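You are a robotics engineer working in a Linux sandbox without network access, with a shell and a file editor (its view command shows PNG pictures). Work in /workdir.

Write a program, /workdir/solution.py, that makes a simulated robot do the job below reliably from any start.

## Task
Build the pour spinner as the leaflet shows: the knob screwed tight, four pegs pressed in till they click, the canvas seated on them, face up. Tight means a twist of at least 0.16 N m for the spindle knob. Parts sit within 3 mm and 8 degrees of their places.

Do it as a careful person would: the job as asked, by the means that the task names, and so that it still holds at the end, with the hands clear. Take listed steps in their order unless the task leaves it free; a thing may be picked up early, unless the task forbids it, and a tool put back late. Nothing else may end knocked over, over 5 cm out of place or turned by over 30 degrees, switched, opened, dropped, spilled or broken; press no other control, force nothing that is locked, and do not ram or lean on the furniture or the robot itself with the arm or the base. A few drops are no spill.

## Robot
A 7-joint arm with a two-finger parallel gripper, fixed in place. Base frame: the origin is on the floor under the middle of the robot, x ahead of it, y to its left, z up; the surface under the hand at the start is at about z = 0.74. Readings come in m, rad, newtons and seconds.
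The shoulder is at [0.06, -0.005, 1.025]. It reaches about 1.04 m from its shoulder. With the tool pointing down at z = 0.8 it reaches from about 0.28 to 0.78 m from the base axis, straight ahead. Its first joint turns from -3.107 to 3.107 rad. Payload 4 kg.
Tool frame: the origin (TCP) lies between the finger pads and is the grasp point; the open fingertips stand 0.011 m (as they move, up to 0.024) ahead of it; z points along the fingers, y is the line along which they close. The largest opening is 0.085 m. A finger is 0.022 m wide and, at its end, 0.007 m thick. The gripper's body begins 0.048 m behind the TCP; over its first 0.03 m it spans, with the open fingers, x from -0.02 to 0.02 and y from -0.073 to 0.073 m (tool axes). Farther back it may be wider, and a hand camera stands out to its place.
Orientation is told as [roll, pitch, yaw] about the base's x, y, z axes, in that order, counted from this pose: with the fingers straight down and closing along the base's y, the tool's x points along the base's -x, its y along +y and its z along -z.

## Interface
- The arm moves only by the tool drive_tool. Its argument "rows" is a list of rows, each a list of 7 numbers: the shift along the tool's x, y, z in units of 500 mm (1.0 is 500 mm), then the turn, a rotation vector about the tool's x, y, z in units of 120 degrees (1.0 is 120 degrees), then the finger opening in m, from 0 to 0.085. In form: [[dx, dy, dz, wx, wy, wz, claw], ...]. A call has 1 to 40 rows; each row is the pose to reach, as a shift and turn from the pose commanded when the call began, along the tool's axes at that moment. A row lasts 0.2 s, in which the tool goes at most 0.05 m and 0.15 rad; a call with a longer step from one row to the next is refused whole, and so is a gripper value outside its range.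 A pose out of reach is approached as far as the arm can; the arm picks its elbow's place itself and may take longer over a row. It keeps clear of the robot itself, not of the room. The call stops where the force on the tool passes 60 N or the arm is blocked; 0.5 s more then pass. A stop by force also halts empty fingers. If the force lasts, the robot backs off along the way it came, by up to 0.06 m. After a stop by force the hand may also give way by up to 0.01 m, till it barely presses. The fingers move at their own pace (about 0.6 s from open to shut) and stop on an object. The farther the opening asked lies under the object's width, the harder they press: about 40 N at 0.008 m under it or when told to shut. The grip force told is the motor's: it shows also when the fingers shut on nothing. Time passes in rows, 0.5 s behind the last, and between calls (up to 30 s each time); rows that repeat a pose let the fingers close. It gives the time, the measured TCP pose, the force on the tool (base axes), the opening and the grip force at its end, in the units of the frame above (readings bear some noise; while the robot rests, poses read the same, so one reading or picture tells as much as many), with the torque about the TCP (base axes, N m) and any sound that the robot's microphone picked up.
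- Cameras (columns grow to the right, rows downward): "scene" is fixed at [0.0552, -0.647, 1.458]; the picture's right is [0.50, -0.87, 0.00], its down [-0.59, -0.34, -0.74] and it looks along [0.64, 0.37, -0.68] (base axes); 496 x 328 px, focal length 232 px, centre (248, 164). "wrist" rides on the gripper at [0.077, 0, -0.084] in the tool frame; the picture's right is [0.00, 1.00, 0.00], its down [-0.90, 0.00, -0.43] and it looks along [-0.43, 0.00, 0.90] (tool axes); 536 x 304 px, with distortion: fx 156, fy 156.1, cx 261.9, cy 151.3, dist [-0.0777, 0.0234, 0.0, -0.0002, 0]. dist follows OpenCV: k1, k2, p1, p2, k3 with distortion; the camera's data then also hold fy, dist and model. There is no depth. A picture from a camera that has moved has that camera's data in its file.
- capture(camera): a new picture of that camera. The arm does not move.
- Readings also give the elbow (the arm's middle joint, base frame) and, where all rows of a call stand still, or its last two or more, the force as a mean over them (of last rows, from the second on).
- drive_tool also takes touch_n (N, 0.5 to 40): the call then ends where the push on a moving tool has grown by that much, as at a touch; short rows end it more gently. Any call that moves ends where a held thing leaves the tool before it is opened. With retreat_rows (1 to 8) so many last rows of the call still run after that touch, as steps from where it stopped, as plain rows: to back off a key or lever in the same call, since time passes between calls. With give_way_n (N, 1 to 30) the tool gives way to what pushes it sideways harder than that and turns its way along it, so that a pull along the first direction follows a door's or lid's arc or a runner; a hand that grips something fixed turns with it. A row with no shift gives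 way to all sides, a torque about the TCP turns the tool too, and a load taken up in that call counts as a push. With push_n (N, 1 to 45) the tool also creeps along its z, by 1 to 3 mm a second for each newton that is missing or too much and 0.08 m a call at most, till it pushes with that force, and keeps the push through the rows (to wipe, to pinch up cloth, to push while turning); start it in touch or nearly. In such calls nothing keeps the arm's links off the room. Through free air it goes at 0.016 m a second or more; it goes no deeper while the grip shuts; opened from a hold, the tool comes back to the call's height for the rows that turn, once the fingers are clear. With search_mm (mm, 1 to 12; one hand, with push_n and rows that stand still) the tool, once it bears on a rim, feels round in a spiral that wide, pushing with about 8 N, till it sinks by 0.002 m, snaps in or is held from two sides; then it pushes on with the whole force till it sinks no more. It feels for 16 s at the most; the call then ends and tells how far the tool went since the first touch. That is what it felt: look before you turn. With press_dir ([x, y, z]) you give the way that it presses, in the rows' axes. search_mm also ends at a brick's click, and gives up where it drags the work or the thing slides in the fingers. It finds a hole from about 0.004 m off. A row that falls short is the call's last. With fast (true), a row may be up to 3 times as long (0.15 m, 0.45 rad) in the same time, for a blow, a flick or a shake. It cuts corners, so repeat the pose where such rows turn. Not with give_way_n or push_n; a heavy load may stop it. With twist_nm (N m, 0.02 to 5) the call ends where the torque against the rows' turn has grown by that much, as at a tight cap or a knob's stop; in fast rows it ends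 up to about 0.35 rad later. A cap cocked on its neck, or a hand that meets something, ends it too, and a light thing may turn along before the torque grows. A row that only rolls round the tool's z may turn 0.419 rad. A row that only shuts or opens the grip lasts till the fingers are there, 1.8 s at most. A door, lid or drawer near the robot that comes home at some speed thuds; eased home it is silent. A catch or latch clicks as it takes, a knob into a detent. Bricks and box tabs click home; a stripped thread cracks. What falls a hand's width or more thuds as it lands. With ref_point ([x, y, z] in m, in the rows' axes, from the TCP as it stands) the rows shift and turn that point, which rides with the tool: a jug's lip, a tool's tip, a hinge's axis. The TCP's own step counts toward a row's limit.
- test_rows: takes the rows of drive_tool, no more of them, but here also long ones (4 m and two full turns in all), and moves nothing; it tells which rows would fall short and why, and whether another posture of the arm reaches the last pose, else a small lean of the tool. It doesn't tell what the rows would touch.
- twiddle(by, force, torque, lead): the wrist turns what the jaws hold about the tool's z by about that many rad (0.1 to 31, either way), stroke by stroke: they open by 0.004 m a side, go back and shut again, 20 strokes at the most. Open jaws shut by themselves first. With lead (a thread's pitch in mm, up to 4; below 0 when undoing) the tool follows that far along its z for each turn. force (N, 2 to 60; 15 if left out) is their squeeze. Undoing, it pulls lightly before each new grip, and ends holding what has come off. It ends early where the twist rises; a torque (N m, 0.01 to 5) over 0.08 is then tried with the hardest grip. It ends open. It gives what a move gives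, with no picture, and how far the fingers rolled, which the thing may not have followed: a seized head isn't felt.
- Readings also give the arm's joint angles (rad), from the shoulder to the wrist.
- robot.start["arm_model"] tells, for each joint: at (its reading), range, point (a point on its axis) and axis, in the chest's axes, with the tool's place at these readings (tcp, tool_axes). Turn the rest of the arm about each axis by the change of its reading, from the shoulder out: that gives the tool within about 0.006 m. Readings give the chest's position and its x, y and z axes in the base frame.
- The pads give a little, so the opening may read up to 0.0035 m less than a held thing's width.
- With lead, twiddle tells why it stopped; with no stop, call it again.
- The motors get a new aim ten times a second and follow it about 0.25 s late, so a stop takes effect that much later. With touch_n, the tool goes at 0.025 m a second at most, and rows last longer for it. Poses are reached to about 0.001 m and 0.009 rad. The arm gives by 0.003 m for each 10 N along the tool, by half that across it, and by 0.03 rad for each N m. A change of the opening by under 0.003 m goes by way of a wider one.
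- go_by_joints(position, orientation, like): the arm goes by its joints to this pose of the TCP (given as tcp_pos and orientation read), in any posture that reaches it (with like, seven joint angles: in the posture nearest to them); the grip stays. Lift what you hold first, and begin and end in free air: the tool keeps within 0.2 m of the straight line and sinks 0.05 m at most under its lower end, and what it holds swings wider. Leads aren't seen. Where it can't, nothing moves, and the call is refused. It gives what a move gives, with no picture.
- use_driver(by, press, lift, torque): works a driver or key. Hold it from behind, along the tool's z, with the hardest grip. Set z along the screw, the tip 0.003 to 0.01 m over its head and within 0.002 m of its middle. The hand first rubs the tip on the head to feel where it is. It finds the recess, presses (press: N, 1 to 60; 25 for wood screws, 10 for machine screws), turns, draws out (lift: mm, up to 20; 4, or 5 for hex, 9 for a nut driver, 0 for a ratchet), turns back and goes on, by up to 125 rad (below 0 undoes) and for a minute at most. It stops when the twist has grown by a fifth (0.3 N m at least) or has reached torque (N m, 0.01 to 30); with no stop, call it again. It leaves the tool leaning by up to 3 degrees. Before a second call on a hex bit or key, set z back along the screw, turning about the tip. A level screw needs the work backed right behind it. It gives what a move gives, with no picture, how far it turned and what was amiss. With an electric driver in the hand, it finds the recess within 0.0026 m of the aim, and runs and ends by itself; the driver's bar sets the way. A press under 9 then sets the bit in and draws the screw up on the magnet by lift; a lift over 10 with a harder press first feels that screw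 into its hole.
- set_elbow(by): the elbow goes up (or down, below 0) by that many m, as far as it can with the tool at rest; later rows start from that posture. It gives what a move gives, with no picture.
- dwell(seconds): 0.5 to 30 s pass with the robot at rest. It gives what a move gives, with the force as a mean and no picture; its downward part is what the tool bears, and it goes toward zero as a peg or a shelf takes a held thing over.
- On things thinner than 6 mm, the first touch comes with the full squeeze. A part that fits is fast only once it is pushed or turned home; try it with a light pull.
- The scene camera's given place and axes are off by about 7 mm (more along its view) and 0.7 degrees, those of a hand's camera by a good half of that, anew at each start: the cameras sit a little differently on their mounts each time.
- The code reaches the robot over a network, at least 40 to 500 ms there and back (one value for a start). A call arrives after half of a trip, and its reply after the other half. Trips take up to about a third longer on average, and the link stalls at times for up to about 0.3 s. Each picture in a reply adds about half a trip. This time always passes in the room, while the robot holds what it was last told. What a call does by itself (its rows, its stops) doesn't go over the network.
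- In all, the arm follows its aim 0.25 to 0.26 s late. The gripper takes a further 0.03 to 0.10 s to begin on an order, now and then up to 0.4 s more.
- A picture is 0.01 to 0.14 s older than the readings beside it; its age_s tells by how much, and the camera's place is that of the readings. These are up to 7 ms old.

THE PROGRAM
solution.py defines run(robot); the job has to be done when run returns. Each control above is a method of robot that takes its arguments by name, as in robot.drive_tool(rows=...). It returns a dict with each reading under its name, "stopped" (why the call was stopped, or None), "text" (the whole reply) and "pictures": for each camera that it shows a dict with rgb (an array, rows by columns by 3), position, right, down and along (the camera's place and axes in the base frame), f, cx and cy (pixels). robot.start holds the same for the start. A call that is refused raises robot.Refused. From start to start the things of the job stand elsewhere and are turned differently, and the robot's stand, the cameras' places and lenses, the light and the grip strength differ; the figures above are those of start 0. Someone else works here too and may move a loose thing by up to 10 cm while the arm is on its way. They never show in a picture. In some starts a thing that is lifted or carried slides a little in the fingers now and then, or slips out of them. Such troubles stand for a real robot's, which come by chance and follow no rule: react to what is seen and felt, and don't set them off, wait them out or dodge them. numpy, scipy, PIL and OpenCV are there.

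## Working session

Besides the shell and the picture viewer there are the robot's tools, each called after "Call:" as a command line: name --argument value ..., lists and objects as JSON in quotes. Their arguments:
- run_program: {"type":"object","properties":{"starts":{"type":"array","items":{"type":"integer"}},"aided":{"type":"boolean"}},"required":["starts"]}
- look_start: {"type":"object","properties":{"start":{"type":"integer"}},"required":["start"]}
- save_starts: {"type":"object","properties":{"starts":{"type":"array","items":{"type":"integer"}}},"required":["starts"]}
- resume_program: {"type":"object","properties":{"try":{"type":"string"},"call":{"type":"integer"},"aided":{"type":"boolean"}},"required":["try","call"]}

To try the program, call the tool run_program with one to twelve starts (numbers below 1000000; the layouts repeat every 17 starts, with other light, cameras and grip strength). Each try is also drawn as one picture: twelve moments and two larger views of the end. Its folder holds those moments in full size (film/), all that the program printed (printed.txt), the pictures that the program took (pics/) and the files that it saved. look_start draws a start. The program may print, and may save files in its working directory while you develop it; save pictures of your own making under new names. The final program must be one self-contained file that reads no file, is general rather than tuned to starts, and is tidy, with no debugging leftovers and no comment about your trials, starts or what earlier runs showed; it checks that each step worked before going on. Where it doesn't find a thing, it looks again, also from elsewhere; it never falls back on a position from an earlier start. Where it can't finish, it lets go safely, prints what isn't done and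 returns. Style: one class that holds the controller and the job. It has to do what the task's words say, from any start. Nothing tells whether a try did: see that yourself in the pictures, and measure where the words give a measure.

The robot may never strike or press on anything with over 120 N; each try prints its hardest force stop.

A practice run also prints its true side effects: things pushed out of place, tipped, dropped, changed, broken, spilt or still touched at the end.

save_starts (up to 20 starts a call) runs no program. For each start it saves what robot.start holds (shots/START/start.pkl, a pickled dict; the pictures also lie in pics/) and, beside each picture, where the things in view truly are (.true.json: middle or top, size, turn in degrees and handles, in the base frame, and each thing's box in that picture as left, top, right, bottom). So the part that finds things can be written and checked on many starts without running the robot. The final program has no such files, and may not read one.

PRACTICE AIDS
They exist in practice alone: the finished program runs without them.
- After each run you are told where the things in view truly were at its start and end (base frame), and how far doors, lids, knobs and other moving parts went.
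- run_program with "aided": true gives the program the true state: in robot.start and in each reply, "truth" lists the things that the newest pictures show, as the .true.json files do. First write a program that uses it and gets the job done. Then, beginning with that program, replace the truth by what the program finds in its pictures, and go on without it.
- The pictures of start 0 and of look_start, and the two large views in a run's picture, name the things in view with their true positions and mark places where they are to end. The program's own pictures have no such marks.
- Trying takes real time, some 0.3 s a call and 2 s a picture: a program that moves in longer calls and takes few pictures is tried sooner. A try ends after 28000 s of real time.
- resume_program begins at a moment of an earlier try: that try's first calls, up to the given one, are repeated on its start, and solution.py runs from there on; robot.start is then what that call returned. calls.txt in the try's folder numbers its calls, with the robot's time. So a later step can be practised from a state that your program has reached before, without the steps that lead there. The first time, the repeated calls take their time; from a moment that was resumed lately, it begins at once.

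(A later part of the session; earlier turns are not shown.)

View /workdir/runs/046_start235/film.png

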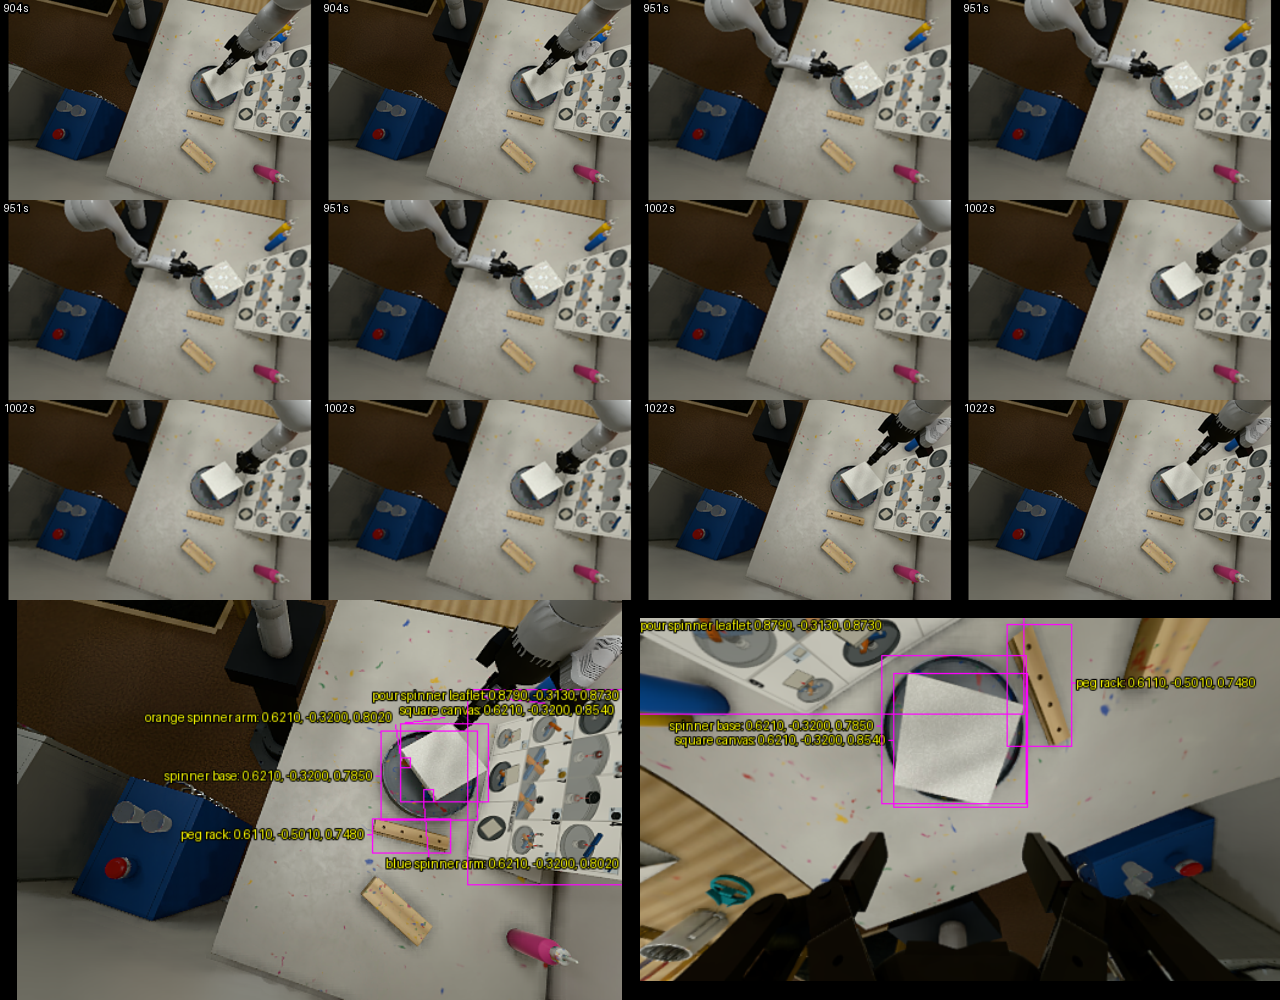

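```bash
cd /workdir; rm -rf src_v11_untested; cp -r src src_v11; dev/mk
```

```text
2169 solution.py
```

Call:
run_program --starts '[260,261,262,263,264,265,266,267,268,269,270,271]' --aided true

```text
start 260: the program ran to its end; ended at 755 s after 356 calls; force stops 0; side effects: none; picture: runs/047_start260/film.png
truly, at the start (base frame, m): ball bearing middle [0.593, 0.428, 0.745], turned 144.0 degrees; hub disc middle [0.685, 0.263, 0.747], turned -155.0 degrees; brass collar middle [0.367, 0.07, 0.745], turned 21.0 degrees; blue spinner arm middle [0.62, 0.119, 0.747], turned -7.0 degrees; orange spinner arm middle [0.5, 0.288, 0.747], turned 14.0 degrees; square canvas middle [0.743, -0.432, 0.788], turned -76.0 degrees; canvas peg middle [0.649, -0.251, 0.75], turned 151.0 degrees; canvas peg middle [0.55, -0.372, 0.767], turned -34.0 degrees; canvas peg middle [0.761, -0.242, 0.767], turned -59.0 degrees; canvas peg middle [0.425, -0.102, 0.767], turned -39.0 degrees; spindle knob middle [0.425, 0.128, 0.749], turned -161.0 degrees; spinner base middle [0.621, -0.07, 0.785], turned -90.0 degrees; pour spinner leaflet middle [0.895, -0.06, 0.873], turned -91.0 degrees; peg rack middle [0.6, -0.3, 0.748], turned -86.0 degrees
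truly, at the end (base frame, m): blue spinner arm middle [0.621, -0.071, 0.802], turned -91.0 degrees; orange spinner arm middle [0.621, -0.071, 0.802], turned -2.0 degrees; square canvas middle [0.621, -0.07, 0.854], turned -137.0 degrees; spinner base middle [0.621, -0.07, 0.785], turned -90.0 degrees; pour spinner leaflet middle [0.895, -0.06, 0.873], turned -91.0 degrees; peg rack middle [0.6, -0.3, 0.748], turned -86.0 degrees
The pour spinner is built.

start 261: the program ran to its end; ended at 691 s after 311 calls; force stops 0; side effects: none; picture: runs/047_start261/film.png
truly, at the start (base frame, m): ball bearing middle [0.768, -0.074, 0.745], turned -6.0 degrees; hub disc middle [0.769, 0.061, 0.747], turned -68.0 degrees; blue spinner arm middle [0.653, -0.069, 0.747], turned 70.0 degrees; orange spinner arm middle [0.41, -0.253, 0.747], turned 142.0 degrees; square canvas middle [0.61, -0.654, 0.788], turned -89.0 degrees; canvas peg middle [0.571, -0.493, 0.767], turned -89.0 degrees; canvas peg middle [0.49, -0.402, 0.767], turned -164.0 degrees; canvas peg middle [0.465, -0.503, 0.767], turned 69.0 degrees; canvas peg middle [0.674, -0.481, 0.75], turned 26.0 degrees; spindle knob middle [0.566, -0.003, 0.749], turned 25.0 degrees
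truly, at the end (base frame, m): blue spinner arm middle [0.671, -0.32, 0.802], turned -74.0 degrees; orange spinner arm middle [0.672, -0.32, 0.802], turned -165.0 degrees; square canvas middle [0.673, -0.321, 0.854], turned -119.0 degrees; spinner base middle [0.671, -0.32, 0.785], turned -90.0 degrees; pour spinner leaflet middle [0.938, -0.413, 0.873], turned -89.0 degrees; peg rack middle [0.708, -0.547, 0.748], turned -113.0 degrees
The pour spinner is built.

start 262: the program ran to its end; ended at 757 s after 356 calls; force stops 0; side effects: none; picture: runs/047_start262/film.png
truly, at the start (base frame, m): ball bearing middle [0.891, 0.057, 0.745], turned -1.0 degrees; hub disc middle [0.443, 0.219, 0.747], turned -23.0 degrees; brass collar middle [0.539, 0.002, 0.745], turned 11.0 degrees; blue spinner arm middle [0.344, 0.122, 0.747], turned -107.0 degrees; orange spinner arm middle [0.552, 0.092, 0.747], turned -27.0 degrees; square canvas middle [0.639, -0.496, 0.788], turned -74.0 degrees; canvas peg middle [0.42, -0.295, 0.767], turned 78.0 degrees; canvas peg middle [0.438, -0.196, 0.767], turned -10.0 degrees; canvas peg middle [0.428, -0.241, 0.767], turned 1.0 degrees; canvas peg middle [0.377, -0.249, 0.767], turned 109.0 degrees; spindle knob middle [0.63, 0.292, 0.749], turned 32.0 degrees
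truly, at the end (base frame, m): blue spinner arm middle [0.621, -0.17, 0.802], turned 95.0 degrees; orange spinner arm middle [0.621, -0.17, 0.802], turned 5.0 degrees; square canvas middle [0.622, -0.17, 0.853], turned -130.0 degrees; spinner base middle [0.621, -0.17, 0.785], turned -90.0 degrees; peg rack middle [0.606, -0.36, 0.748], turned -90.0 degrees; pour spinner leaflet middle [0.87, -0.276, 0.873], turned -91.0 degrees; canvas rest middle [0.639, -0.496, 0.76], turned -74.0 degrees
the bearing slipped out of the fingers; trying again
the bearing is nowhere to be seen; trying again
The pour spinner is built.

start 263: the program ran to its end; ended at 646 s after 253 calls; force stops 0; side effects: none; picture: runs/047_start263/film.png
truly, at the start (base frame, m): ball bearing middle [0.427, -0.212, 0.745], turned 37.0 degrees; hub disc middle [0.712, 0.097, 0.747], turned 175.0 degrees; brass collar middle [0.629, 0.062, 0.745], turned -35.0 degrees; blue spinner arm middle [0.498, 0.085, 0.747], turned -23.0 degrees; orange spinner arm middle [0.463, -0.056, 0.747], turned -38.0 degrees; square canvas middle [0.636, -0.703, 0.788], turned -86.0 degrees; canvas peg middle [0.449, -0.486, 0.767], turned -115.0 degrees; canvas peg middle [0.546, -0.582, 0.767], turned 103.0 degrees; canvas peg middle [0.369, -0.288, 0.767], turned -104.0 degrees; canvas peg middle [0.746, -0.498, 0.767], turned -133.0 degrees; spindle knob middle [0.712, -0.002, 0.749], turned -10.0 degrees; spinner base middle [0.621, -0.32, 0.785], turned -90.0 degrees; peg rack middle [0.606, -0.51, 0.748], turned -90.0 degrees; pour spinner leaflet middle [0.881, -0.257, 0.873], turned -90.0 degrees
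truly, at the end (base frame, m): blue spinner arm middle [0.621, -0.32, 0.802], turned -90.0 degrees; orange spinner arm middle [0.621, -0.32, 0.802], turned 0.0 degrees; square canvas middle [0.621, -0.32, 0.853], turned -135.0 degrees; spinner base middle [0.621, -0.32, 0.785], turned -90.0 degrees; pour spinner leaflet middle [0.881, -0.257, 0.873], turned -90.0 degrees; peg rack middle [0.606, -0.51, 0.748], turned -90.0 degrees
The pour spinner is built.

start 264: the program ran to its end; ended at 593 s after 263 calls; force stops 0; side effects: none; picture: runs/047_start264/film.png
truly, at the start (base frame, m): ball bearing middle [0.394, -0.194, 0.745], turned -40.0 degrees; hub disc middle [0.571, 0.075, 0.747], turned -136.0 degrees; brass collar middle [0.704, -0.04, 0.745], turned 85.0 degrees; blue spinner arm middle [0.587, -0.095, 0.747], turned -3.0 degrees; orange spinner arm middle [0.385, 0.007, 0.747], turned 81.0 degrees; square canvas middle [0.598, -0.578, 0.788], turned -79.0 degrees; canvas peg middle [0.408, -0.544, 0.767], turned -18.0 degrees; canvas peg middle [0.448, -0.193, 0.767], turned 86.0 degrees; canvas peg middle [0.353, -0.39, 0.767], turned 64.0 degrees; canvas peg middle [0.729, -0.528, 0.767], turned -147.0 degrees; spindle knob middle [0.593, -0.003, 0.749], turned 165.0 degrees; spinner base middle [0.621, -0.27, 0.785], turned -90.0 degrees; peg rack middle [0.606, -0.46, 0.748], turned -90.0 degrees
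truly, at the end (base frame, m): blue spinner arm middle [0.621, -0.27, 0.802], turned -93.0 degrees; orange spinner arm middle [0.621, -0.27, 0.802], turned -2.0 degrees; square canvas middle [0.622, -0.27, 0.854], turned -138.0 degrees; spinner base middle [0.621, -0.27, 0.785], turned -90.0 degrees; peg rack middle [0.606, -0.46, 0.748], turned -90.0 degrees; pour spinner leaflet middle [0.892, -0.332, 0.873], turned -91.0 degrees; canvas rest middle [0.598, -0.578, 0.76], turned -79.0 degrees
The pour spinner is built.

start 265: the program ran to its end; ended at 734 s after 293 calls; force stops 0; side effects: none; picture: runs/047_start265/film.png
truly, at the start (base frame, m): ball bearing middle [0.475, 0.1, 0.745], turned 141.0 degrees; hub disc middle [0.583, 0.268, 0.747], turned -112.0 degrees; brass collar middle [0.44, 0.292, 0.745], turned 116.0 degrees; blue spinner arm middle [0.652, 0.144, 0.747], turned -8.0 degrees; orange spinner arm middle [0.728, 0.219, 0.747], turned -167.0 degrees; square canvas middle [0.564, -0.44, 0.788], turned -72.0 degrees; canvas peg middle [0.747, -0.264, 0.767], turned -42.0 degrees; canvas peg middle [0.824, -0.313, 0.767], turned 143.0 degrees; canvas peg middle [0.694, -0.319, 0.767], turned 169.0 degrees; canvas peg middle [0.454, -0.199, 0.767], turned 131.0 degrees; spindle knob middle [0.47, 0.186, 0.749], turned 72.0 degrees; spinner base middle [0.621, -0.07, 0.785], turned -90.0 degrees
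truly, at the end (base frame, m): blue spinner arm middle [0.621, -0.07, 0.802], turned -89.0 degrees; orange spinner arm middle [0.621, -0.07, 0.802], turned -178.0 degrees; square canvas middle [0.621, -0.07, 0.854], turned -133.0 degrees; spinner base middle [0.621, -0.07, 0.785], turned -90.0 degrees; peg rack middle [0.606, -0.26, 0.748], turned -90.0 degrees; pour spinner leaflet middle [0.882, -0.063, 0.873], turned -89.0 degrees
The pour spinner is built.

start 266: the program ran to its end; ended at 635 s after 319 calls; force stops 0; side effects: none; picture: runs/047_start266/film.png
truly, at the start (base frame, m): ball bearing middle [0.492, -0.127, 0.745], turned -37.0 degrees; hub disc middle [0.616, -0.041, 0.747], turned -166.0 degrees; brass collar middle [0.487, -0.012, 0.745], turned 155.0 degrees; blue spinner arm middle [0.653, -0.176, 0.747], turned 25.0 degrees; orange spinner arm middle [0.533, 0.074, 0.747], turned 149.0 degrees; square canvas middle [0.601, -0.71, 0.788], turned -119.0 degrees; canvas peg middle [0.339, -0.487, 0.767], turned -76.0 degrees; canvas peg middle [0.405, -0.452, 0.767], turned -2.0 degrees; canvas peg middle [0.418, -0.306, 0.767], turned -122.0 degrees; canvas peg middle [0.738, -0.603, 0.767], turned -153.0 degrees; spindle knob middle [0.381, -0.249, 0.749], turned 63.0 degrees; spinner base middle [0.621, -0.37, 0.785], turned -90.0 degrees
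truly, at the end (base frame, m): blue spinner arm middle [0.621, -0.37, 0.802], turned -88.0 degrees; orange spinner arm middle [0.621, -0.37, 0.802], turned -180.0 degrees; square canvas middle [0.62, -0.371, 0.854], turned -134.0 degrees; spinner base middle [0.621, -0.37, 0.785], turned -90.0 degrees; peg rack middle [0.606, -0.56, 0.748], turned -90.0 degrees; pour spinner leaflet middle [0.89, -0.37, 0.873], turned -90.0 degrees
The pour spinner is built.

start 267: the program ran to its end; ended at 619 s after 298 calls; force stops 0; side effects: none; picture: runs/047_start267/film.png
truly, at the start (base frame, m): ball bearing middle [0.756, -0.001, 0.745], turned 88.0 degrees; hub disc middle [0.715, -0.087, 0.747], turned -143.0 degrees; brass collar middle [0.6, -0.135, 0.745], turned 56.0 degrees; blue spinner arm middle [0.428, -0.157, 0.747], turned 71.0 degrees; orange spinner arm middle [0.602, 0.016, 0.747], turned -116.0 degrees; square canvas middle [0.781, -0.654, 0.788], turned -100.0 degrees; canvas peg middle [0.485, -0.355, 0.767], turned 164.0 degrees; canvas peg middle [0.463, -0.289, 0.767], turned -70.0 degrees; canvas peg middle [0.433, -0.484, 0.767], turned 26.0 degrees; canvas peg middle [0.722, -0.538, 0.774], turned -92.0 degrees; spindle knob middle [0.672, 0.188, 0.749], turned -172.0 degrees; spinner base middle [0.671, -0.32, 0.785], turned -90.0 degrees; peg rack middle [0.647, -0.536, 0.748], turned -92.0 degrees
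truly, at the end (base frame, m): square canvas middle [0.671, -0.32, 0.854], turned -44.0 degrees; spinner base middle [0.671, -0.32, 0.785], turned -90.0 degrees; pour spinner leaflet middle [0.939, -0.296, 0.873], turned -89.0 degrees; peg rack middle [0.647, -0.535, 0.748], turned -92.0 degrees
the peg 3 slipped out of the fingers; trying again
The pour spinner is built.

start 268: the program ran to its end; ended at 793 s after 353 calls; force stops 0; side effects: none; picture: runs/047_start268/film.png
truly, at the start (base frame, m): ball bearing middle [0.511, 0.199, 0.745], turned -115.0 degrees; hub disc middle [0.627, 0.242, 0.747], turned -168.0 degrees; brass collar middle [0.356, 0.031, 0.745], turned 12.0 degrees; blue spinner arm middle [0.399, -0.072, 0.747], turned 40.0 degrees; orange spinner arm middle [0.602, 0.003, 0.747], turned 43.0 degrees; square canvas middle [0.685, -0.598, 0.788], turned -84.0 degrees; canvas peg middle [0.485, -0.41, 0.767], turned -102.0 degrees; canvas peg middle [0.635, -0.386, 0.767], turned 58.0 degrees; canvas peg middle [0.67, -0.397, 0.75], turned -86.0 degrees; canvas peg middle [0.451, -0.236, 0.767], turned -29.0 degrees; spindle knob middle [0.749, 0.003, 0.749], turned 178.0 degrees; spinner base middle [0.621, -0.22, 0.785], turned -90.0 degrees; blue squeeze bottle middle [0.906, 0.14, 0.819], turned -90.0 degrees
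truly, at the end (base frame, m): blue spinner arm middle [0.621, -0.22, 0.802], turned -89.0 degrees; orange spinner arm middle [0.621, -0.22, 0.802], turned 1.0 degrees; square canvas middle [0.623, -0.221, 0.854], turned -134.0 degrees; spinner base middle [0.621, -0.22, 0.785], turned -90.0 degrees; pour spinner leaflet middle [0.883, -0.271, 0.873], turned -89.0 degrees; peg rack middle [0.662, -0.45, 0.748], turned -56.0 degrees
the collar slipped out of the fingers; trying again
the peg 4 slipped out of the fingers; trying again
The pour spinner is built.

start 269: the program ran to its end; ended at 884 s after 393 calls; force stops 0; side effects: none; picture: runs/047_start269/film.png
truly, at the start (base frame, m): ball bearing middle [0.717, -0.108, 0.745], turned -166.0 degrees; hub disc middle [0.616, 0.045, 0.747], turned 96.0 degrees; brass collar middle [0.723, -0.021, 0.745], turned -58.0 degrees; blue spinner arm middle [0.449, 0.089, 0.747], turned 40.0 degrees; orange spinner arm middle [0.565, -0.05, 0.747], turned -25.0 degrees; square canvas middle [0.608, -0.698, 0.788], turned -116.0 degrees; canvas peg middle [0.454, -0.384, 0.767], turned 139.0 degrees; canvas peg middle [0.696, -0.547, 0.75], turned 170.0 degrees; canvas peg middle [0.485, -0.561, 0.767], turned -150.0 degrees; spindle knob middle [0.635, -0.149, 0.749], turned -69.0 degrees
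truly, at the end (base frame, m): blue spinner arm middle [0.621, -0.32, 0.802], turned -90.0 degrees; orange spinner arm middle [0.621, -0.32, 0.802], turned -2.0 degrees; square canvas middle [0.622, -0.319, 0.854], turned -136.0 degrees; spinner base middle [0.621, -0.32, 0.785], turned -90.0 degrees; pour spinner leaflet middle [0.879, -0.313, 0.873], turned -94.0 degrees; peg rack middle [0.611, -0.501, 0.748], turned -88.0 degrees
the peg 3 slipped out of the fingers; trying again
The pour spinner is built.

start 270: the program ran to its end; ended at 601 s after 274 calls; force stops 0; side effects: none; picture: runs/047_start270/film.png
truly, at the start (base frame, m): ball bearing middle [0.622, -0.1, 0.745], turned -10.0 degrees; hub disc middle [0.435, -0.188, 0.747], turned 127.0 degrees; brass collar middle [0.622, 0.007, 0.745], turned 12.0 degrees; blue spinner arm middle [0.735, 0.153, 0.747], turned -35.0 degrees; orange spinner arm middle [0.495, 0.138, 0.747], turned 3.0 degrees; square canvas middle [0.589, -0.654, 0.788], turned -72.0 degrees; canvas peg middle [0.374, -0.378, 0.767], turned -96.0 degrees; canvas peg middle [0.74, -0.537, 0.767], turned -92.0 degrees; canvas peg middle [0.456, -0.361, 0.767], turned 177.0 degrees; canvas peg middle [0.676, -0.527, 0.767], turned 85.0 degrees; spindle knob middle [0.393, -0.053, 0.749], turned -83.0 degrees; spinner base middle [0.621, -0.27, 0.785], turned -90.0 degrees
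truly, at the end (base frame, m): blue spinner arm middle [0.621, -0.27, 0.802], turned -93.0 degrees; orange spinner arm middle [0.621, -0.27, 0.802], turned -5.0 degrees; square canvas middle [0.621, -0.27, 0.854], turned -139.0 degrees; spinner base middle [0.621, -0.27, 0.785], turned -90.0 degrees; peg rack middle [0.606, -0.46, 0.748], turned -90.0 degrees; pour spinner leaflet middle [0.892, -0.261, 0.873], turned -90.0 degrees
The pour spinner is built.

start 271: the program ran to its end; ended at 765 s after 366 calls; force stops 0; side effects: none; picture: runs/047_start271/film.png
truly, at the start (base frame, m): ball bearing middle [0.689, 0.08, 0.745], turned 143.0 degrees; hub disc middle [0.769, -0.018, 0.747], turned 65.0 degrees; brass collar middle [0.547, 0.107, 0.745], turned 163.0 degrees; blue spinner arm middle [0.406, 0.018, 0.747], turned -144.0 degrees; orange spinner arm middle [0.79, 0.272, 0.747], turned 174.0 degrees; square canvas middle [0.716, -0.541, 0.788], turned -107.0 degrees; canvas peg middle [0.429, -0.427, 0.767], turned -124.0 degrees; canvas peg middle [0.393, -0.295, 0.767], turned -152.0 degrees; canvas peg middle [0.503, -0.167, 0.767], turned 156.0 degrees; canvas peg middle [0.485, -0.281, 0.767], turned -166.0 degrees; spindle knob middle [0.553, 0.022, 0.749], turned -95.0 degrees; spinner base middle [0.671, -0.22, 0.785], turned -90.0 degrees; peg rack middle [0.656, -0.41, 0.748], turned -90.0 degrees; canvas rest middle [0.716, -0.541, 0.76], turned -107.0 degrees
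truly, at the end (base frame, m): blue spinner arm middle [0.671, -0.22, 0.802], turned 88.0 degrees; orange spinner arm middle [0.671, -0.22, 0.802], turned 178.0 degrees; square canvas middle [0.672, -0.219, 0.854], turned -137.0 degrees; spinner base middle [0.671, -0.22, 0.785], turned -90.0 degrees; peg rack middle [0.656, -0.41, 0.748], turned -90.0 degrees; pour spinner leaflet middle [0.932, -0.203, 0.873], turned -87.0 degrees; canvas rest middle [0.716, -0.541, 0.76], turned -107.0 degrees
The pour spinner is built.
```

```bash
cd /workdir; for s in 260 261 262 263 264 265 266 267 268 269 270 271; do echo "--- $s"; sed -n '/== lay_canvas/,$p' runs/047_start$s/log.txt | grep "grip canvas\|seated\|grasp\|spindle" | cut -c1-150;  echo "touches: $(sed -n '/== lay_canvas/,$p' runs/047_start$s/log.txt | grep -c 'touch.* z')"; done
```

```text
--- 260
  spindle sup 0.62/888 [ 0.6217 -0.0712] tray true [0.621, -0.07, 0.785] err [ 0.7 -1.2  0. ] tilt 0.0/0 
  grip canvas direct True cost 2.63 lean 82 open 0.045 posture [0.46 1.35 1.27] 
  grasp True w 0.0115 
  spindle sup 0.46/883 [ 0.6217 -0.0707] tray true [0.621, -0.07, 0.785] err [ 0.7 -0.7  0. ] tilt 0.0/0 
  seated True off [-0.4  1.3  0. ] canvas true [0.621, -0.069, 0.854] err [ 0.3 -0.5 -1. ] tilt 0.4/0 yawerr -0.2 
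  spindle sup 0.45/883 [ 0.6219 -0.0709] tray true [0.621, -0.07, 0.785] err [ 0.9 -0.9  0. ] tilt 0.0/0 
  seated True off [-0.5  0.5  0.2] canvas true [0.621, -0.07, 0.854] err [ 0.4 -0.4 -0.8] tilt 0.4/0 yawerr -0.1 
touches: 10
--- 261
  spindle sup 0.64/888 [ 0.6709 -0.3198] tray true [0.671, -0.32, 0.785] err [-0.1  0.2  0. ] tilt 0.0/0 
  grip canvas direct True cost 1.60 lean 82 open 0.037 posture [0.48 1.26 1.38] 
  grasp True w 0.0115 
  spindle sup 0.45/884 [ 0.6717 -0.3204] tray true [0.671, -0.32, 0.785] err [ 0.7 -0.4  0. ] tilt 0.0/0 
  seated True off [2.5 2.9 1.1] canvas true [0.675, -0.317, 0.854] err [-0.8 -0.4  0.1] tilt 0.7/1 yawerr 0.3 
  spindle sup 0.45/885 [ 0.6715 -0.32  ] tray true [0.671, -0.32, 0.785] err [ 0.5 -0.   0. ] tilt 0.0/0 
  seated True off [ 0.7 -0.6  1.1] canvas true [0.673, -0.321, 0.854] err [-0.8  0.5  0.1] tilt 0.9/1 yawerr 0.5 
touches: 10
--- 262
  spindle sup 0.59/889 [ 0.6212 -0.17  ] tray true [0.621, -0.17, 0.785] err [ 0.2 -0.   0. ] tilt 0.0/0 
  grip canvas direct True cost 1.61 lean 82 open 0.037 posture [0.41 1.49 1.46] 
  grasp True w 0.0114 
  spindle sup 0.40/882 [ 0.6209 -0.1702] tray true [0.621, -0.17, 0.785] err [-0.1 -0.2  0. ] tilt 0.0/0 
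  seated True off [-0.7  1.5  0.2] canvas true [0.621, -0.168, 0.854] err [-0.7 -0.7 -0.8] tilt 0.2/0 yawerr 0.1 
  spindle sup 0.42/882 [ 0.6215 -0.1701] tray true [0.621, -0.17, 0.785] err [ 0.5 -0.1  0. ] tilt 0.0/0 
  seated True off [ 0.2 -0.   0.4] canvas true [0.622, -0.17, 0.853] err [-0.3 -0.1  0.4] tilt 0.2/0 yawerr 0.2 
touches: 2
--- 263
  spindle sup 0.50/888 [ 0.6212 -0.3199] tray true [0.621, -0.32, 0.785] err [0.2 0.1 0. ] tilt 0.0/0 
  grip canvas direct True cost 1.58 lean 82 open 0.037 posture [0.54 1.09 1.29] 
  grasp True w 0.0121 
  spindle sup 0.30/882 [ 0.6212 -0.3199] tray true [0.621, -0.32, 0.785] err [0.2 0.1 0. ] tilt 0.0/0 
  seated True off [-1.5  1.2  0.4] canvas true [0.62, -0.319, 0.853] err [-0.3  0.4  0.4] tilt 0.3/0 yawerr -0.1 
  spindle sup 0.30/883 [ 0.6212 -0.3199] tray true [0.621, -0.32, 0.785] err [0.2 0.1 0. ] tilt 0.0/0 
  seated True off [-0.2  0.1  0.4] canvas true [0.621, -0.32, 0.853] err [0.  0.3 0.4] tilt 0.3/0 yawerr -0.2 
touches: 1
--- 264
  spindle sup 0.59/888 [ 0.6209 -0.2707] tray true [0.621, -0.27, 0.785] err [-0.1 -0.7  0. ] tilt 0.0/0 
  grip canvas direct True cost 1.60 lean 82 open 0.037 posture [0.44 1.4  1.41] 
  grasp True w 0.0121 
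  spindle sup 0.40/882 [ 0.621  -0.2711] tray true [0.621, -0.27, 0.785] err [-0.  -1.1  0. ] tilt 0.0/0 
  seated True off [-1.6  2.2  0.5] canvas true [0.62, -0.268, 0.854] err [-0.6 -0.9 -0.5] tilt 0.2/0 yawerr -0.0 
  spindle sup 0.40/883 [ 0.621  -0.2708] tray true [0.621, -0.27, 0.785] err [ 0.  -0.8  0. ] tilt 0.0/0 
  seated True off [ 0.1 -0.   0.5] canvas true [0.622, -0.27, 0.854] err [-0.9 -0.8 -0.5] tilt 0.2/0 yawerr -0.0 
touches: 1
--- 265
  spindle sup 0.61/888 [ 0.6208 -0.0707] tray true [0.621, -0.07, 0.785] err [-0.2 -0.7  0. ] tilt 0.0/0 
  grip canvas direct True cost 1.97 lean 83 open 0.041 posture [0.37 1.61 1.6 ] 
  grasp True w 0.0117 
  spindle sup 0.51/883 [ 0.6208 -0.0704] tray true [0.621, -0.07, 0.785] err [-0.2 -0.4  0. ] tilt 0.0/0 
  seated True off [-1.7  0.3  0.1] canvas true [0.62, -0.07, 0.854] err [-0.8 -0.1 -0.9] tilt 0.2/0 yawerr -0.1 
  spindle sup 0.52/884 [ 0.6209 -0.0705] tray true [0.621, -0.07, 0.785] err [-0.1 -0.5  0. ] tilt 0.0/0 
  seated True off [-0.9 -0.2 -0.3] canvas true [0.621, -0.07, 0.854] err [-1.  -0.7 -1.3] tilt 0.3/0 yawerr -0.2 
touches: 1
--- 266
  spindle sup 0.50/861 [ 0.6205 -0.3712] tray true [0.621, -0.37, 0.785] err [-0.5 -1.2  0. ] tilt 0.0/0 
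  grip canvas direct True cost 2.96 lean 73 open 0.045 posture [ 0.6   0.96 -1.1 ] 
  grasp True w 0.0114 
  spindle sup 0.29/888 [ 0.6205 -0.3712] tray true [0.621, -0.37, 0.785] err [-0.5 -1.2  0. ] tilt 0.0/0 
  seated True off [-0.2  2.5  0.7] canvas true [0.622, -0.367, 0.854] err [-1.7 -1.6 -0.3] tilt 0.5/0 yawerr 0.4 
  spindle sup 0.28/886 [ 0.6205 -0.3712] tray true [0.621, -0.37, 0.785] err [-0.5 -1.2  0. ] tilt 0.0/0 
  seated True off [-1.2 -1.4  0.4] canvas true [0.62, -0.371, 0.854] err [-0.7 -1.5 -0.6] tilt 0.4/0 yawerr -0.6 
  spindle sup 0.29/887 [ 0.6205 -0.3712] tray true [0.621, -0.37, 0.785] err [-0.5 -1.2  0. ] tilt 0.0/0 
  seated True off [-0.6 -0.4  0.7] canvas true [0.62, -0.371, 0.854] err [-0.1 -0.5 -0.3] tilt 0.3/0 yawerr -0.5 
touches: 2
--- 267
  spindle sup 0.61/866 [ 0.6702 -0.32  ] tray true [0.671, -0.32, 0.785] err [-0.8  0.   0. ] tilt 0.0/0 
  grip canvas direct True cost 2.60 lean 76 open 0.045 posture [ 0.64  0.84 -1.05] 
  grasp True w 0.0116 
  spindle sup 0.45/883 [ 0.6704 -0.3191] tray true [0.671, -0.32, 0.785] err [-0.6  0.9  0. ] tilt 0.0/0 
  seated True off [-2.2  2.1  1. ] canvas true [0.669, -0.318, 0.855] err [-0.9  1.1 -1. ] tilt 1.1/1 yawerr 0.5 
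  spindle sup 0.43/883 [ 0.6707 -0.3197] tray true [0.671, -0.32, 0.785] err [-0.3  0.3  0. ] tilt 0.0/0 
  seated True off [-1.3  0.9  1.1] canvas true [0.67, -0.319, 0.855] err [-0.7  0.3 -0.9] tilt 0.9/1 yawerr 0.3 
  spindle sup 0.44/884 [ 0.6704 -0.32  ] tray true [0.671, -0.32, 0.785] err [-0.6 -0.   0. ] tilt 0.0/0 
  seated True off [ 0.  -0.3  1.1] canvas true [0.671, -0.32, 0.854] err [-0.5 -0.3  0.1] tilt 0.9/1 yawerr 0.5 
touches: 2
--- 268
  spindle sup 0.62/887 [ 0.6214 -0.2202] tray true [0.621, -0.22, 0.785] err [ 0.4 -0.2  0. ] tilt 0.0/0 
  grip canvas direct True cost 1.69 lean 82 open 0.041 posture [0.49 1.24 1.39] 
  grasp True w 0.0114 
  spindle sup 0.45/884 [ 0.6225 -0.2202] tray true [0.621, -0.22, 0.785] err [ 1.5 -0.2  0. ] tilt 0.0/0 
  seated True off [-2.7  0.8  0.5] canvas true [0.619, -0.219, 0.854] err [ 0.8 -0.5 -0.5] tilt 0.2/1 yawerr -0.0 
  spindle sup 0.44/885 [ 0.6226 -0.2203] tray true [0.621, -0.22, 0.785] err [ 1.6 -0.3  0. ] tilt 0.0/0 
  seated True off [ 0.9 -0.5  0.4] canvas true [0.623, -0.221, 0.854] err [ 0.5  0.1 -0.6] tilt 0.3/1 yawerr -0.2 
touches: 1
--- 269
  spindle sup 0.55/891 [ 0.6204 -0.3204] tray true [0.621, -0.32, 0.785] err [-0.6 -0.4  0. ] tilt 0.0/0 
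  grip canvas direct True cost 2.44 lean 77 open 0.045 posture [0.55 1.02 1.75] 
  grasp True w 0.0115 
  spindle sup 0.38/883 [ 0.6206 -0.32  ] tray true [0.621, -0.32, 0.785] err [-0.4 -0.   0. ] tilt 0.0/0 
  seated True off [0.4 1.2 0.8] canvas true [0.622, -0.319, 0.854] err [-1.1  0.2 -0.2] tilt 0.1/0 yawerr -0.1 
touches: 2
--- 270
  spindle sup 0.59/890 [ 0.6206 -0.271 ] tray true [0.621, -0.27, 0.785] err [-0.4 -1.   0. ] tilt 0.0/0 
  grip canvas direct True cost 1.57 lean 82 open 0.037 posture [0.53 1.2  1.18] 
  grasp True w 0.0118 
  spindle sup 0.41/881 [ 0.6208 -0.2712] tray true [0.621, -0.27, 0.785] err [-0.2 -1.2  0. ] tilt 0.0/0 
  seated True off [-1.5  1.1  1.4] canvas true [0.62, -0.269, 0.854] err [-0.6 -1.1  0.4] tilt 0.6/1 yawerr -0.3 
  spindle sup 0.41/882 [ 0.621  -0.2708] tray true [0.621, -0.27, 0.785] err [ 0.  -0.8  0. ] tilt 0.0/0 
  seated True off [-0.6 -0.1  1. ] canvas true [0.621, -0.27, 0.854] err [-0.5 -0.9 -0. ] tilt 0.6/1 yawerr -0.1 
touches: 1
--- 271
  spindle sup 0.52/889 [ 0.6715 -0.2201] tray true [0.671, -0.22, 0.785] err [ 0.5 -0.1  0. ] tilt 0.0/0 
  grip canvas direct True cost 2.51 lean 76 open 0.045 posture [0.51 1.05 1.56] 
  grasp True w 0.0112 
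  spindle sup 0.29/886 [ 0.6715 -0.2201] tray true [0.671, -0.22, 0.785] err [ 0.5 -0.1  0. ] tilt 0.0/0 
  seated False off [-3.3 -1.7  5.2] canvas true [0.667, -0.222, 0.858] err [ 0.7 -0.1  0.2] tilt 3.9/4 yawerr -0.2 
  spindle sup 0.32/887 [ 0.6715 -0.2201] tray true [0.671, -0.22, 0.785] err [ 0.5 -0.1  0. ] tilt 0.0/0 
  seated True off [-0.2  2.6  1. ] canvas true [0.671, -0.217, 0.854] err [ 0.3 -0.5 -0. ] tilt 0.1/0 yawerr 0.0 
  spindle sup 0.32/887 [ 0.6715 -0.2201] tray true [0.671, -0.22, 0.785] err [ 0.5 -0.1  0. ] tilt 0.0/0 
  seated True off [0.4 1.2 0.6] canvas true [0.672, -0.219, 0.854] err [-0.   0.1 -0.4] tilt 0.4/0 yawerr -0.2 
touches: 25
```

```bash
cd /workdir; sed -n '/== stack bearing/,/== stack hub/p' runs/047_start262/log.txt | grep -v "^    #\|look v" | cut -c1-170
```

```text
== stack bearing #24
  grip bearing direct True cost 0.76 lean 24 open 0.052 posture [ 0.7   0.85 -0.1 ] 
  confirm True sup 0.95/242 bearing true [0.891, 0.057, 0.745] err [-0.7 -0.3  0.5] tilt 0.0/0 
  touch False 
  grasp True w 0.0333 
PRINT the bearing slipped out of the fingers; trying again
== stack bearing #35
== search bearing #35
  fallen bearing S 0.43 floor 0.011 bearing true [0.642, -0.155, 0.765] err [-1.2  0.9 -8.5] tilt 0.0/39 [4s]
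  fallen bearing S 0.41 floor 0.011 bearing true [0.642, -0.155, 0.765] err [-1.2  1.  -8.5] tilt 0.0/39 [4s]
  fallen bearing NONE [8s]
PRINT the bearing is nowhere to be seen; trying again
== stack bearing #63
== search bearing #63
  fallen bearing S 0.45 floor 0.011 bearing true [0.642, -0.155, 0.765] err [-1.2  0.9 -8.5] tilt 0.0/39 
  fallen bearing S 0.44 floor 0.011 bearing true [0.642, -0.155, 0.765] err [-1.5  1.  -8.5] tilt 0.0/39 [4s]
  fallen bearing S 0.39 floor 0.011 bearing true [0.642, -0.155, 0.765] err [-1.5  1.1 -8.5] tilt 0.0/39 [7s]
  grip bearing direct False cost 0.94 lean 10 open 0.052 posture [0.58 0.81 1.23] 
  confirm True sup 0.46/230 bearing true [0.642, -0.155, 0.765] err [-2.6 -0.7 -8.5] tilt 0.0/39 
  touch False 
  grasp True w 0.0351 
== put_down  #101
  touch True z 0.0010 
  let go tilt 0 
== search bearing #105
  fallen bearing S 0.57 floor 0.000 bearing true [0.62, 0.179, 0.745] err [0.4 0.4 0.5] tilt 0.0/0 [3s]
  grip bearing direct True cost 0.00 lean 0 open 0.052 posture [ 0.59  0.9  -0.05] 
  confirm True sup 0.82/283 bearing true [0.62, 0.179, 0.745] err [0.2 0.  0.5] tilt 0.0/0 
  touch False 
  grasp True w 0.0348 
  prior         [-0.1 -0.  24.7] bearing true [0.619, -0.17, 0.85] err [ 0.1 -0.2  0.1] tilt 0.2/0
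  in hand sup 0.75/326 [-0.2 -0.  24.3] bearing true [0.619, -0.17, 0.85] err [ 0.1 -0.2  0.5] tilt 0.2/0 
  spindle sup 0.74/762 [ 0.6211 -0.17  ] tray true [0.621, -0.17, 0.785] err [0.1 0.  0. ] tilt 0.0/0 
  touch True z 0.0304 
  let go tilt 0 
  spindle sup 0.68/681 [ 0.6214 -0.1703] tray true [0.621, -0.17, 0.785] err [ 0.4 -0.3  0. ] tilt 0.0/0 
  height 2.0 bearing true [0.621, -0.17, 0.775] err [ 0.4 -0.3  0.5] tilt 0.0/0 
== stack hub #127
```

```bash
cd /workdir; for s in 271 260 261; do echo "--- $s"; sed -n '/== lay_canvas/,/seated/p' runs/047_start$s/log.txt | grep "rotor\|touch_n\|touch .* z\|confirm\|grasp" | cut -c1-150; done; for d in runs/041_start*; do echo -n "$(sed -n '/== lay_canvas/,$p' $d/log.txt | grep -c 'touch.* z') "; done
```

```text
--- 271
== inspect_rotor  #217
  rotor True sup 0.56/687 yaw -92.7 blue arm true [0.671, -0.22, 0.802] err [0.3 0.2 0.3] tilt 0.9/0 yawerr -1.7 
  confirm True sup 0.79/289 canvas true [0.716, -0.541, 0.788] err [0.1 0.6 0. ] tilt 0.0/0 yawerr -0.3 
    #229 drive 13 {'touch_n': 4} [0.6621, -0.4555, 0.7953] F [0.5, 0.2, 0.4] [-0.02, 0.01, 0.0] w 0.0451 t 554.0  
  grasp True w 0.0112 
    #242 drive 8 {'touch_n': 2.5} [0.6779, -0.1073, 0.8588] F [0.6, 0.4, 0.1] [-0.07, -0.06, -0.01] w 0.0112 t 574.7 stopped in row 8: the force on th
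  touch True z 0.1115 
    #245 drive 8 {'touch_n': 2.5} [0.6792, -0.1039, 0.8561] F [-0.1, -0.6, -0.3] [-0.03, -0.05, 0.0] w 0.0112 t 579.2 stopped in row 8: the force on t
  touch True z 0.1092 
    #248 drive 9 {'touch_n': 2.5} [0.6765, -0.1034, 0.8569] F [-0.1, -0.3, 0.7] [0.02, -0.01, -0.02] w 0.0112 t 584.0 stopped in row 9: the force on t
  touch True z 0.1096 
    #251 drive 9 {'touch_n': 2.5} [0.6779, -0.1005, 0.8559] F [-0.1, 0.5, 0.5] [-0.18, -0.02, 0.04] w 0.0112 t 588.8 stopped in row 9: the force on th
  touch True z 0.1090 
    #255 drive 9 {'touch_n': 2.5} [0.6792, -0.1112, 0.8591] F [-0.6, 0.6, 1.0] [0.04, -0.11, -0.01] w 0.0112 t 594.3 stopped in row 9: the force on th
  touch True z 0.1108 
    #259 drive 8 {'touch_n': 2.5} [0.6761, -0.1109, 0.8577] F [-0.1, -0.6, -0.2] [-0.17, -0.07, 0.02] w 0.0112 t 599.7 stopped in row 8: the force on 
  touch True z 0.1102 
    #262 drive 9 {'touch_n': 2.5} [0.68, -0.0966, 0.8579] F [-0.2, -0.2, 0.7] [-0.05, 0.04, 0.01] w 0.0112 t 604.3 stopped in row 9: the force on the 
  touch True z 0.1105 
    #265 drive 9 {'touch_n': 2.5} [0.6768, -0.0966, 0.8586] F [0.0, -0.1, 0.3] [-0.01, 0.03, 0.02] w 0.0112 t 609.0 stopped in row 9: the force on the
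  touch True z 0.1115 
    #268 drive 9 {'touch_n': 2.5} [0.6815, -0.1062, 0.8582] F [-0.5, 0.3, 0.2] [0.03, 0.02, -0.01] w 0.0112 t 613.6 stopped in row 8: the force on the
  touch True z 0.1101 
    #271 drive 9 {'touch_n': 2.5} [0.6733, -0.1079, 0.8564] F [0.0, -0.4, 0.6] [-0.03, -0.03, 0.05] w 0.0112 t 618.3 stopped in row 9: the force on th
  touch True z 0.1094 
    #274 drive 9 {'touch_n': 2.5} [0.6809, -0.1004, 0.8567] F [0.3, 0.4, -0.3] [-0.01, 0.04, 0.0] w 0.0112 t 623.2 stopped in row 9: the force on the 
  touch True z 0.1098 
    #277 drive 8 {'touch_n': 2.5} [0.6746, -0.1004, 0.8572] F [0.3, -1.0, 0.3] [-0.06, -0.02, -0.01] w 0.0112 t 627.8 stopped in row 8: the force on t
  touch True z 0.1099 
    #280 drive 8 {'touch_n': 2.5} [0.6783, -0.0933, 0.8587] F [-0.4, -0.2, 0.7] [0.03, 0.06, -0.01] w 0.0112 t 632.4 stopped in row 8: the force on th
  touch True z 0.1113 
    #285 drive 9 {'touch_n': 2.5} [0.6832, -0.1045, 0.856] F [0.3, -0.3, 0.4] [-0.03, 0.08, 0.01] w 0.0112 t 639.3 stopped in row 9: the force on the 
  touch True z 0.1094 
    #289 drive 9 {'touch_n': 2.5} [0.6723, -0.1033, 0.8592] F [0.3, 0.0, 0.5] [-0.04, -0.01, 0.0] w 0.0112 t 644.8 stopped in row 8: the force on the 
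  touch True z 0.1117 
    #294 drive 9 {'touch_n': 2.5} [0.6775, -0.1147, 0.859] F [0.8, 0.1, 0.3] [0.02, -0.02, 0.02] w 0.0112 t 651.2 stopped in row 8: the force on the t
  touch True z 0.1107 
    #298 drive 9 {'touch_n': 2.5} [0.6833, -0.0932, 0.8586] F [-0.3, -0.3, 0.1] [-0.02, 0.01, 0.01] w 0.0112 t 656.7 stopped in row 9: the force on th
  touch True z 0.1115 
    #303 drive 8 {'touch_n': 2.5} [0.6745, -0.0931, 0.8573] F [0.5, 0.2, 0.5] [-0.08, -0.05, 0.01] w 0.0112 t 663.1 stopped in row 8: the force on the
  touch True z 0.1099 
    #309 drive 9 {'touch_n': 2.5} [0.6845, -0.0976, 0.8568] F [-1.0, 0.3, 0.7] [-0.14, 0.13, -0.03] w 0.0112 t 670.6 stopped in row 9: the force on th
  touch True z 0.1094 
    #312 drive 8 {'touch_n': 2.5} [0.6723, -0.0975, 0.8566] F [0.9, 0.4, 1.2] [-0.12, -0.07, 0.03] w 0.0112 t 675.5 stopped in row 8: the force on the
  touch True z 0.1092 
    #316 drive 9 {'touch_n': 2.5} [0.6811, -0.0898, 0.8587] F [-0.5, 0.1, 1.0] [-0.07, 0.01, -0.05] w 0.0112 t 681.0 stopped in row 8: the force on th
  touch True z 0.1108 
    #319 drive 8 {'touch_n': 2.5} [0.6774, -0.0893, 0.8577] F [-0.1, -0.3, 0.3] [-0.03, -0.04, -0.01] w 0.0112 t 685.4 stopped in row 8: the force on 
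  touch True z 0.1108 
    #322 drive 9 {'touch_n': 2.5} [0.6831, -0.1104, 0.8601] F [-0.1, 0.2, -0.1] [0.02, 0.04, -0.03] w 0.0112 t 690.0 stopped in row 8: the force on th
  touch True z 0.1114 
    #326 drive 9 {'touch_n': 2.5} [0.6714, -0.1104, 0.8593] F [-0.2, -0.3, 0.5] [-0.05, -0.03, 0.01] w 0.0112 t 695.2 stopped in row 8: the force on t
  touch True z 0.1121 
    #332 drive 9 {'touch_n': 2.5} [0.6787, -0.107, 0.8563] F [-0.3, 0.2, 0.2] [-0.01, -0.02, 0.01] w 0.0112 t 702.6 stopped in row 9: the force on the
  touch True z 0.1090 
--- 260
== inspect_rotor  #271
  rotor True sup 0.66/558 yaw 88.1 blue arm true [0.621, -0.07, 0.802] err [ 0.3 -1.3 -0.5] tilt 0.9/0 yawerr 0.1 
  confirm True sup 0.79/296 canvas true [0.743, -0.432, 0.788] err [-0.3 -0.   0. ] tilt 0.0/0 yawerr -0.0 
    #282 drive 13 {'touch_n': 4} [0.652, -0.3909, 0.7923] F [0.9, -0.4, -0.2] [0.0, 0.03, -0.01] w 0.0448 t 641.3  
  grasp True w 0.0115 
    #294 drive 8 {'touch_n': 2.5} [0.6195, 0.0414, 0.8614] F [0.9, 0.5, 0.8] [0.02, -0.09, 0.04] w 0.0115 t 658.0 stopped in row 6: the force on the t
  touch True z 0.1141 
    #298 drive 9 {'touch_n': 2.5} [0.6174, 0.0451, 0.8608] F [0.5, -0.6, 0.3] [-0.01, -0.09, 0.01] w 0.0115 t 662.8 stopped in row 7: the force on the
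  touch True z 0.1139 
    #303 drive 9 {'touch_n': 2.5} [0.6208, 0.0446, 0.8615] F [0.1, 0.5, 1.2] [-0.09, -0.1, 0.12] w 0.0115 t 668.5 stopped in row 6: the force on the t
  touch True z 0.1143 
    #307 drive 9 {'touch_n': 2.5} [0.6192, 0.0484, 0.8602] F [-0.1, -0.8, 0.3] [0.01, -0.05, 0.01] w 0.0115 t 673.3 stopped in row 7: the force on the
  touch True z 0.1126 
    #310 drive 9 {'touch_n': 2.5} [0.6176, 0.0389, 0.8598] F [0.5, 0.4, 1.2] [-0.05, -0.09, 0.04] w 0.0115 t 677.3 stopped in row 8: the force on the 
  touch True z 0.1130 
    #313 drive 8 {'touch_n': 2.5} [0.6211, 0.0377, 0.8623] F [0.0, -0.1, -1.0] [0.04, -0.04, -0.02] w 0.0115 t 681.0 stopped in row 6: the force on th
  touch True z 0.1146 
    #319 drive 8 {'touch_n': 2.5} [0.6168, 0.0523, 0.8597] F [0.6, 0.7, 0.0] [-0.04, -0.06, 0.06] w 0.0115 t 687.5 stopped in row 7: the force on the 
  touch True z 0.1121 
    #322 drive 8 {'touch_n': 2.5} [0.6155, 0.0419, 0.8592] F [0.5, -0.1, 0.5] [0.02, -0.03, 0.03] w 0.0115 t 691.5 stopped in row 7: the force on the 
  touch True z 0.1112 
    #325 drive 8 {'touch_n': 2.5} [0.6158, 0.0483, 0.8602] F [-0.8, -0.4, -0.3] [-0.01, -0.03, 0.01] w 0.0115 t 695.4 stopped in row 7: the force on t
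  touch True z 0.1131 
    #330 drive 8 {'touch_n': 2.5} [0.6213, 0.0516, 0.8534] F [0.5, 0.2, -1.7] [0.07, 0.02, 0.02] w 0.0115 t 701.3  
  touch False z 0.1055 
--- 261
== inspect_rotor  #233
  rotor True sup 0.70/671 yaw -75.5 blue arm true [0.671, -0.32, 0.802] err [-0.6  0.1  0. ] tilt 0.5/0 yawerr -0.5 
  confirm True sup 0.88/292 canvas true [0.61, -0.654, 0.788] err [-0.4  0.9  0. ] tilt 0.0/0 yawerr 0.0 
    #244 drive 13 {'touch_n': 4} [0.5324, -0.5835, 0.794] F [-0.8, 1.1, -0.4] [0.01, -0.05, 0.01] w 0.0372 t 583.9  
  grasp True w 0.0115 
    #254 drive 9 {'touch_n': 2.5} [0.6415, -0.2091, 0.8597] F [-0.7, -0.3, 0.5] [-0.02, -0.01, -0.01] w 0.0115 t 598.0 stopped in row 8: the force on 
  touch True z 0.1119 
    #260 drive 9 {'touch_n': 2.5} [0.6397, -0.2059, 0.8574] F [0.4, 0.6, 0.6] [-0.17, -0.07, 0.0] w 0.0115 t 605.0 stopped in row 9: the force on the 
  touch True z 0.1099 
    #263 drive 8 {'touch_n': 2.5} [0.6432, -0.2058, 0.8554] F [0.0, -1.3, -0.9] [0.14, 0.01, 0.03] w 0.0115 t 609.5 stopped in row 8: the force on the
  touch True z 0.1074 
    #266 drive 9 {'touch_n': 2.5} [0.6399, -0.202, 0.8587] F [0.4, 0.0, 0.4] [-0.03, -0.02, 0.0] w 0.0115 t 614.0 stopped in row 9: the force on the t
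  touch True z 0.1111 
    #271 drive 9 {'touch_n': 2.5} [0.6414, -0.2124, 0.8587] F [0.6, -0.6, -0.1] [0.02, -0.05, 0.03] w 0.0115 t 620.1 stopped in row 8: the force on th
  touch True z 0.1105 
    #275 drive 9 {'touch_n': 2.5} [0.6445, -0.212, 0.8577] F [0.4, -0.4, 0.5] [-0.08, 0.1, 0.01] w 0.0115 t 625.5 stopped in row 9: the force on the t
  touch True z 0.1098 
    #280 drive 9 {'touch_n': 2.5} [0.6381, -0.199, 0.8593] F [0.3, -0.4, 0.5] [-0.16, -0.03, -0.01] w 0.0115 t 631.7 stopped in row 8: the force on th
  touch True z 0.1119 
    #285 drive 8 {'touch_n': 2.5} [0.6412, -0.1982, 0.8592] F [0.3, -0.6, 1.1] [-0.04, -0.03, 0.03] w 0.0115 t 637.9 stopped in row 8: the force on th
  touch True z 0.1116 
    #288 drive 8 {'touch_n': 2.5} [0.6387, -0.2098, 0.8604] F [-0.4, -0.5, 0.6] [0.0, -0.02, -0.03] w 0.0115 t 642.1 stopped in row 7: the force on th
  touch True z 0.1126 
    #291 drive 9 {'touch_n': 2.5} [0.645, -0.2081, 0.8539] F [-1.3, -0.5, 0.4] [-0.15, 0.12, -0.16] w 0.0115 t 646.8 stopped in row 9: the force on th
  touch True z 0.1060 
2 1 1 1 2 3 1 8 2 8 2 3 
```

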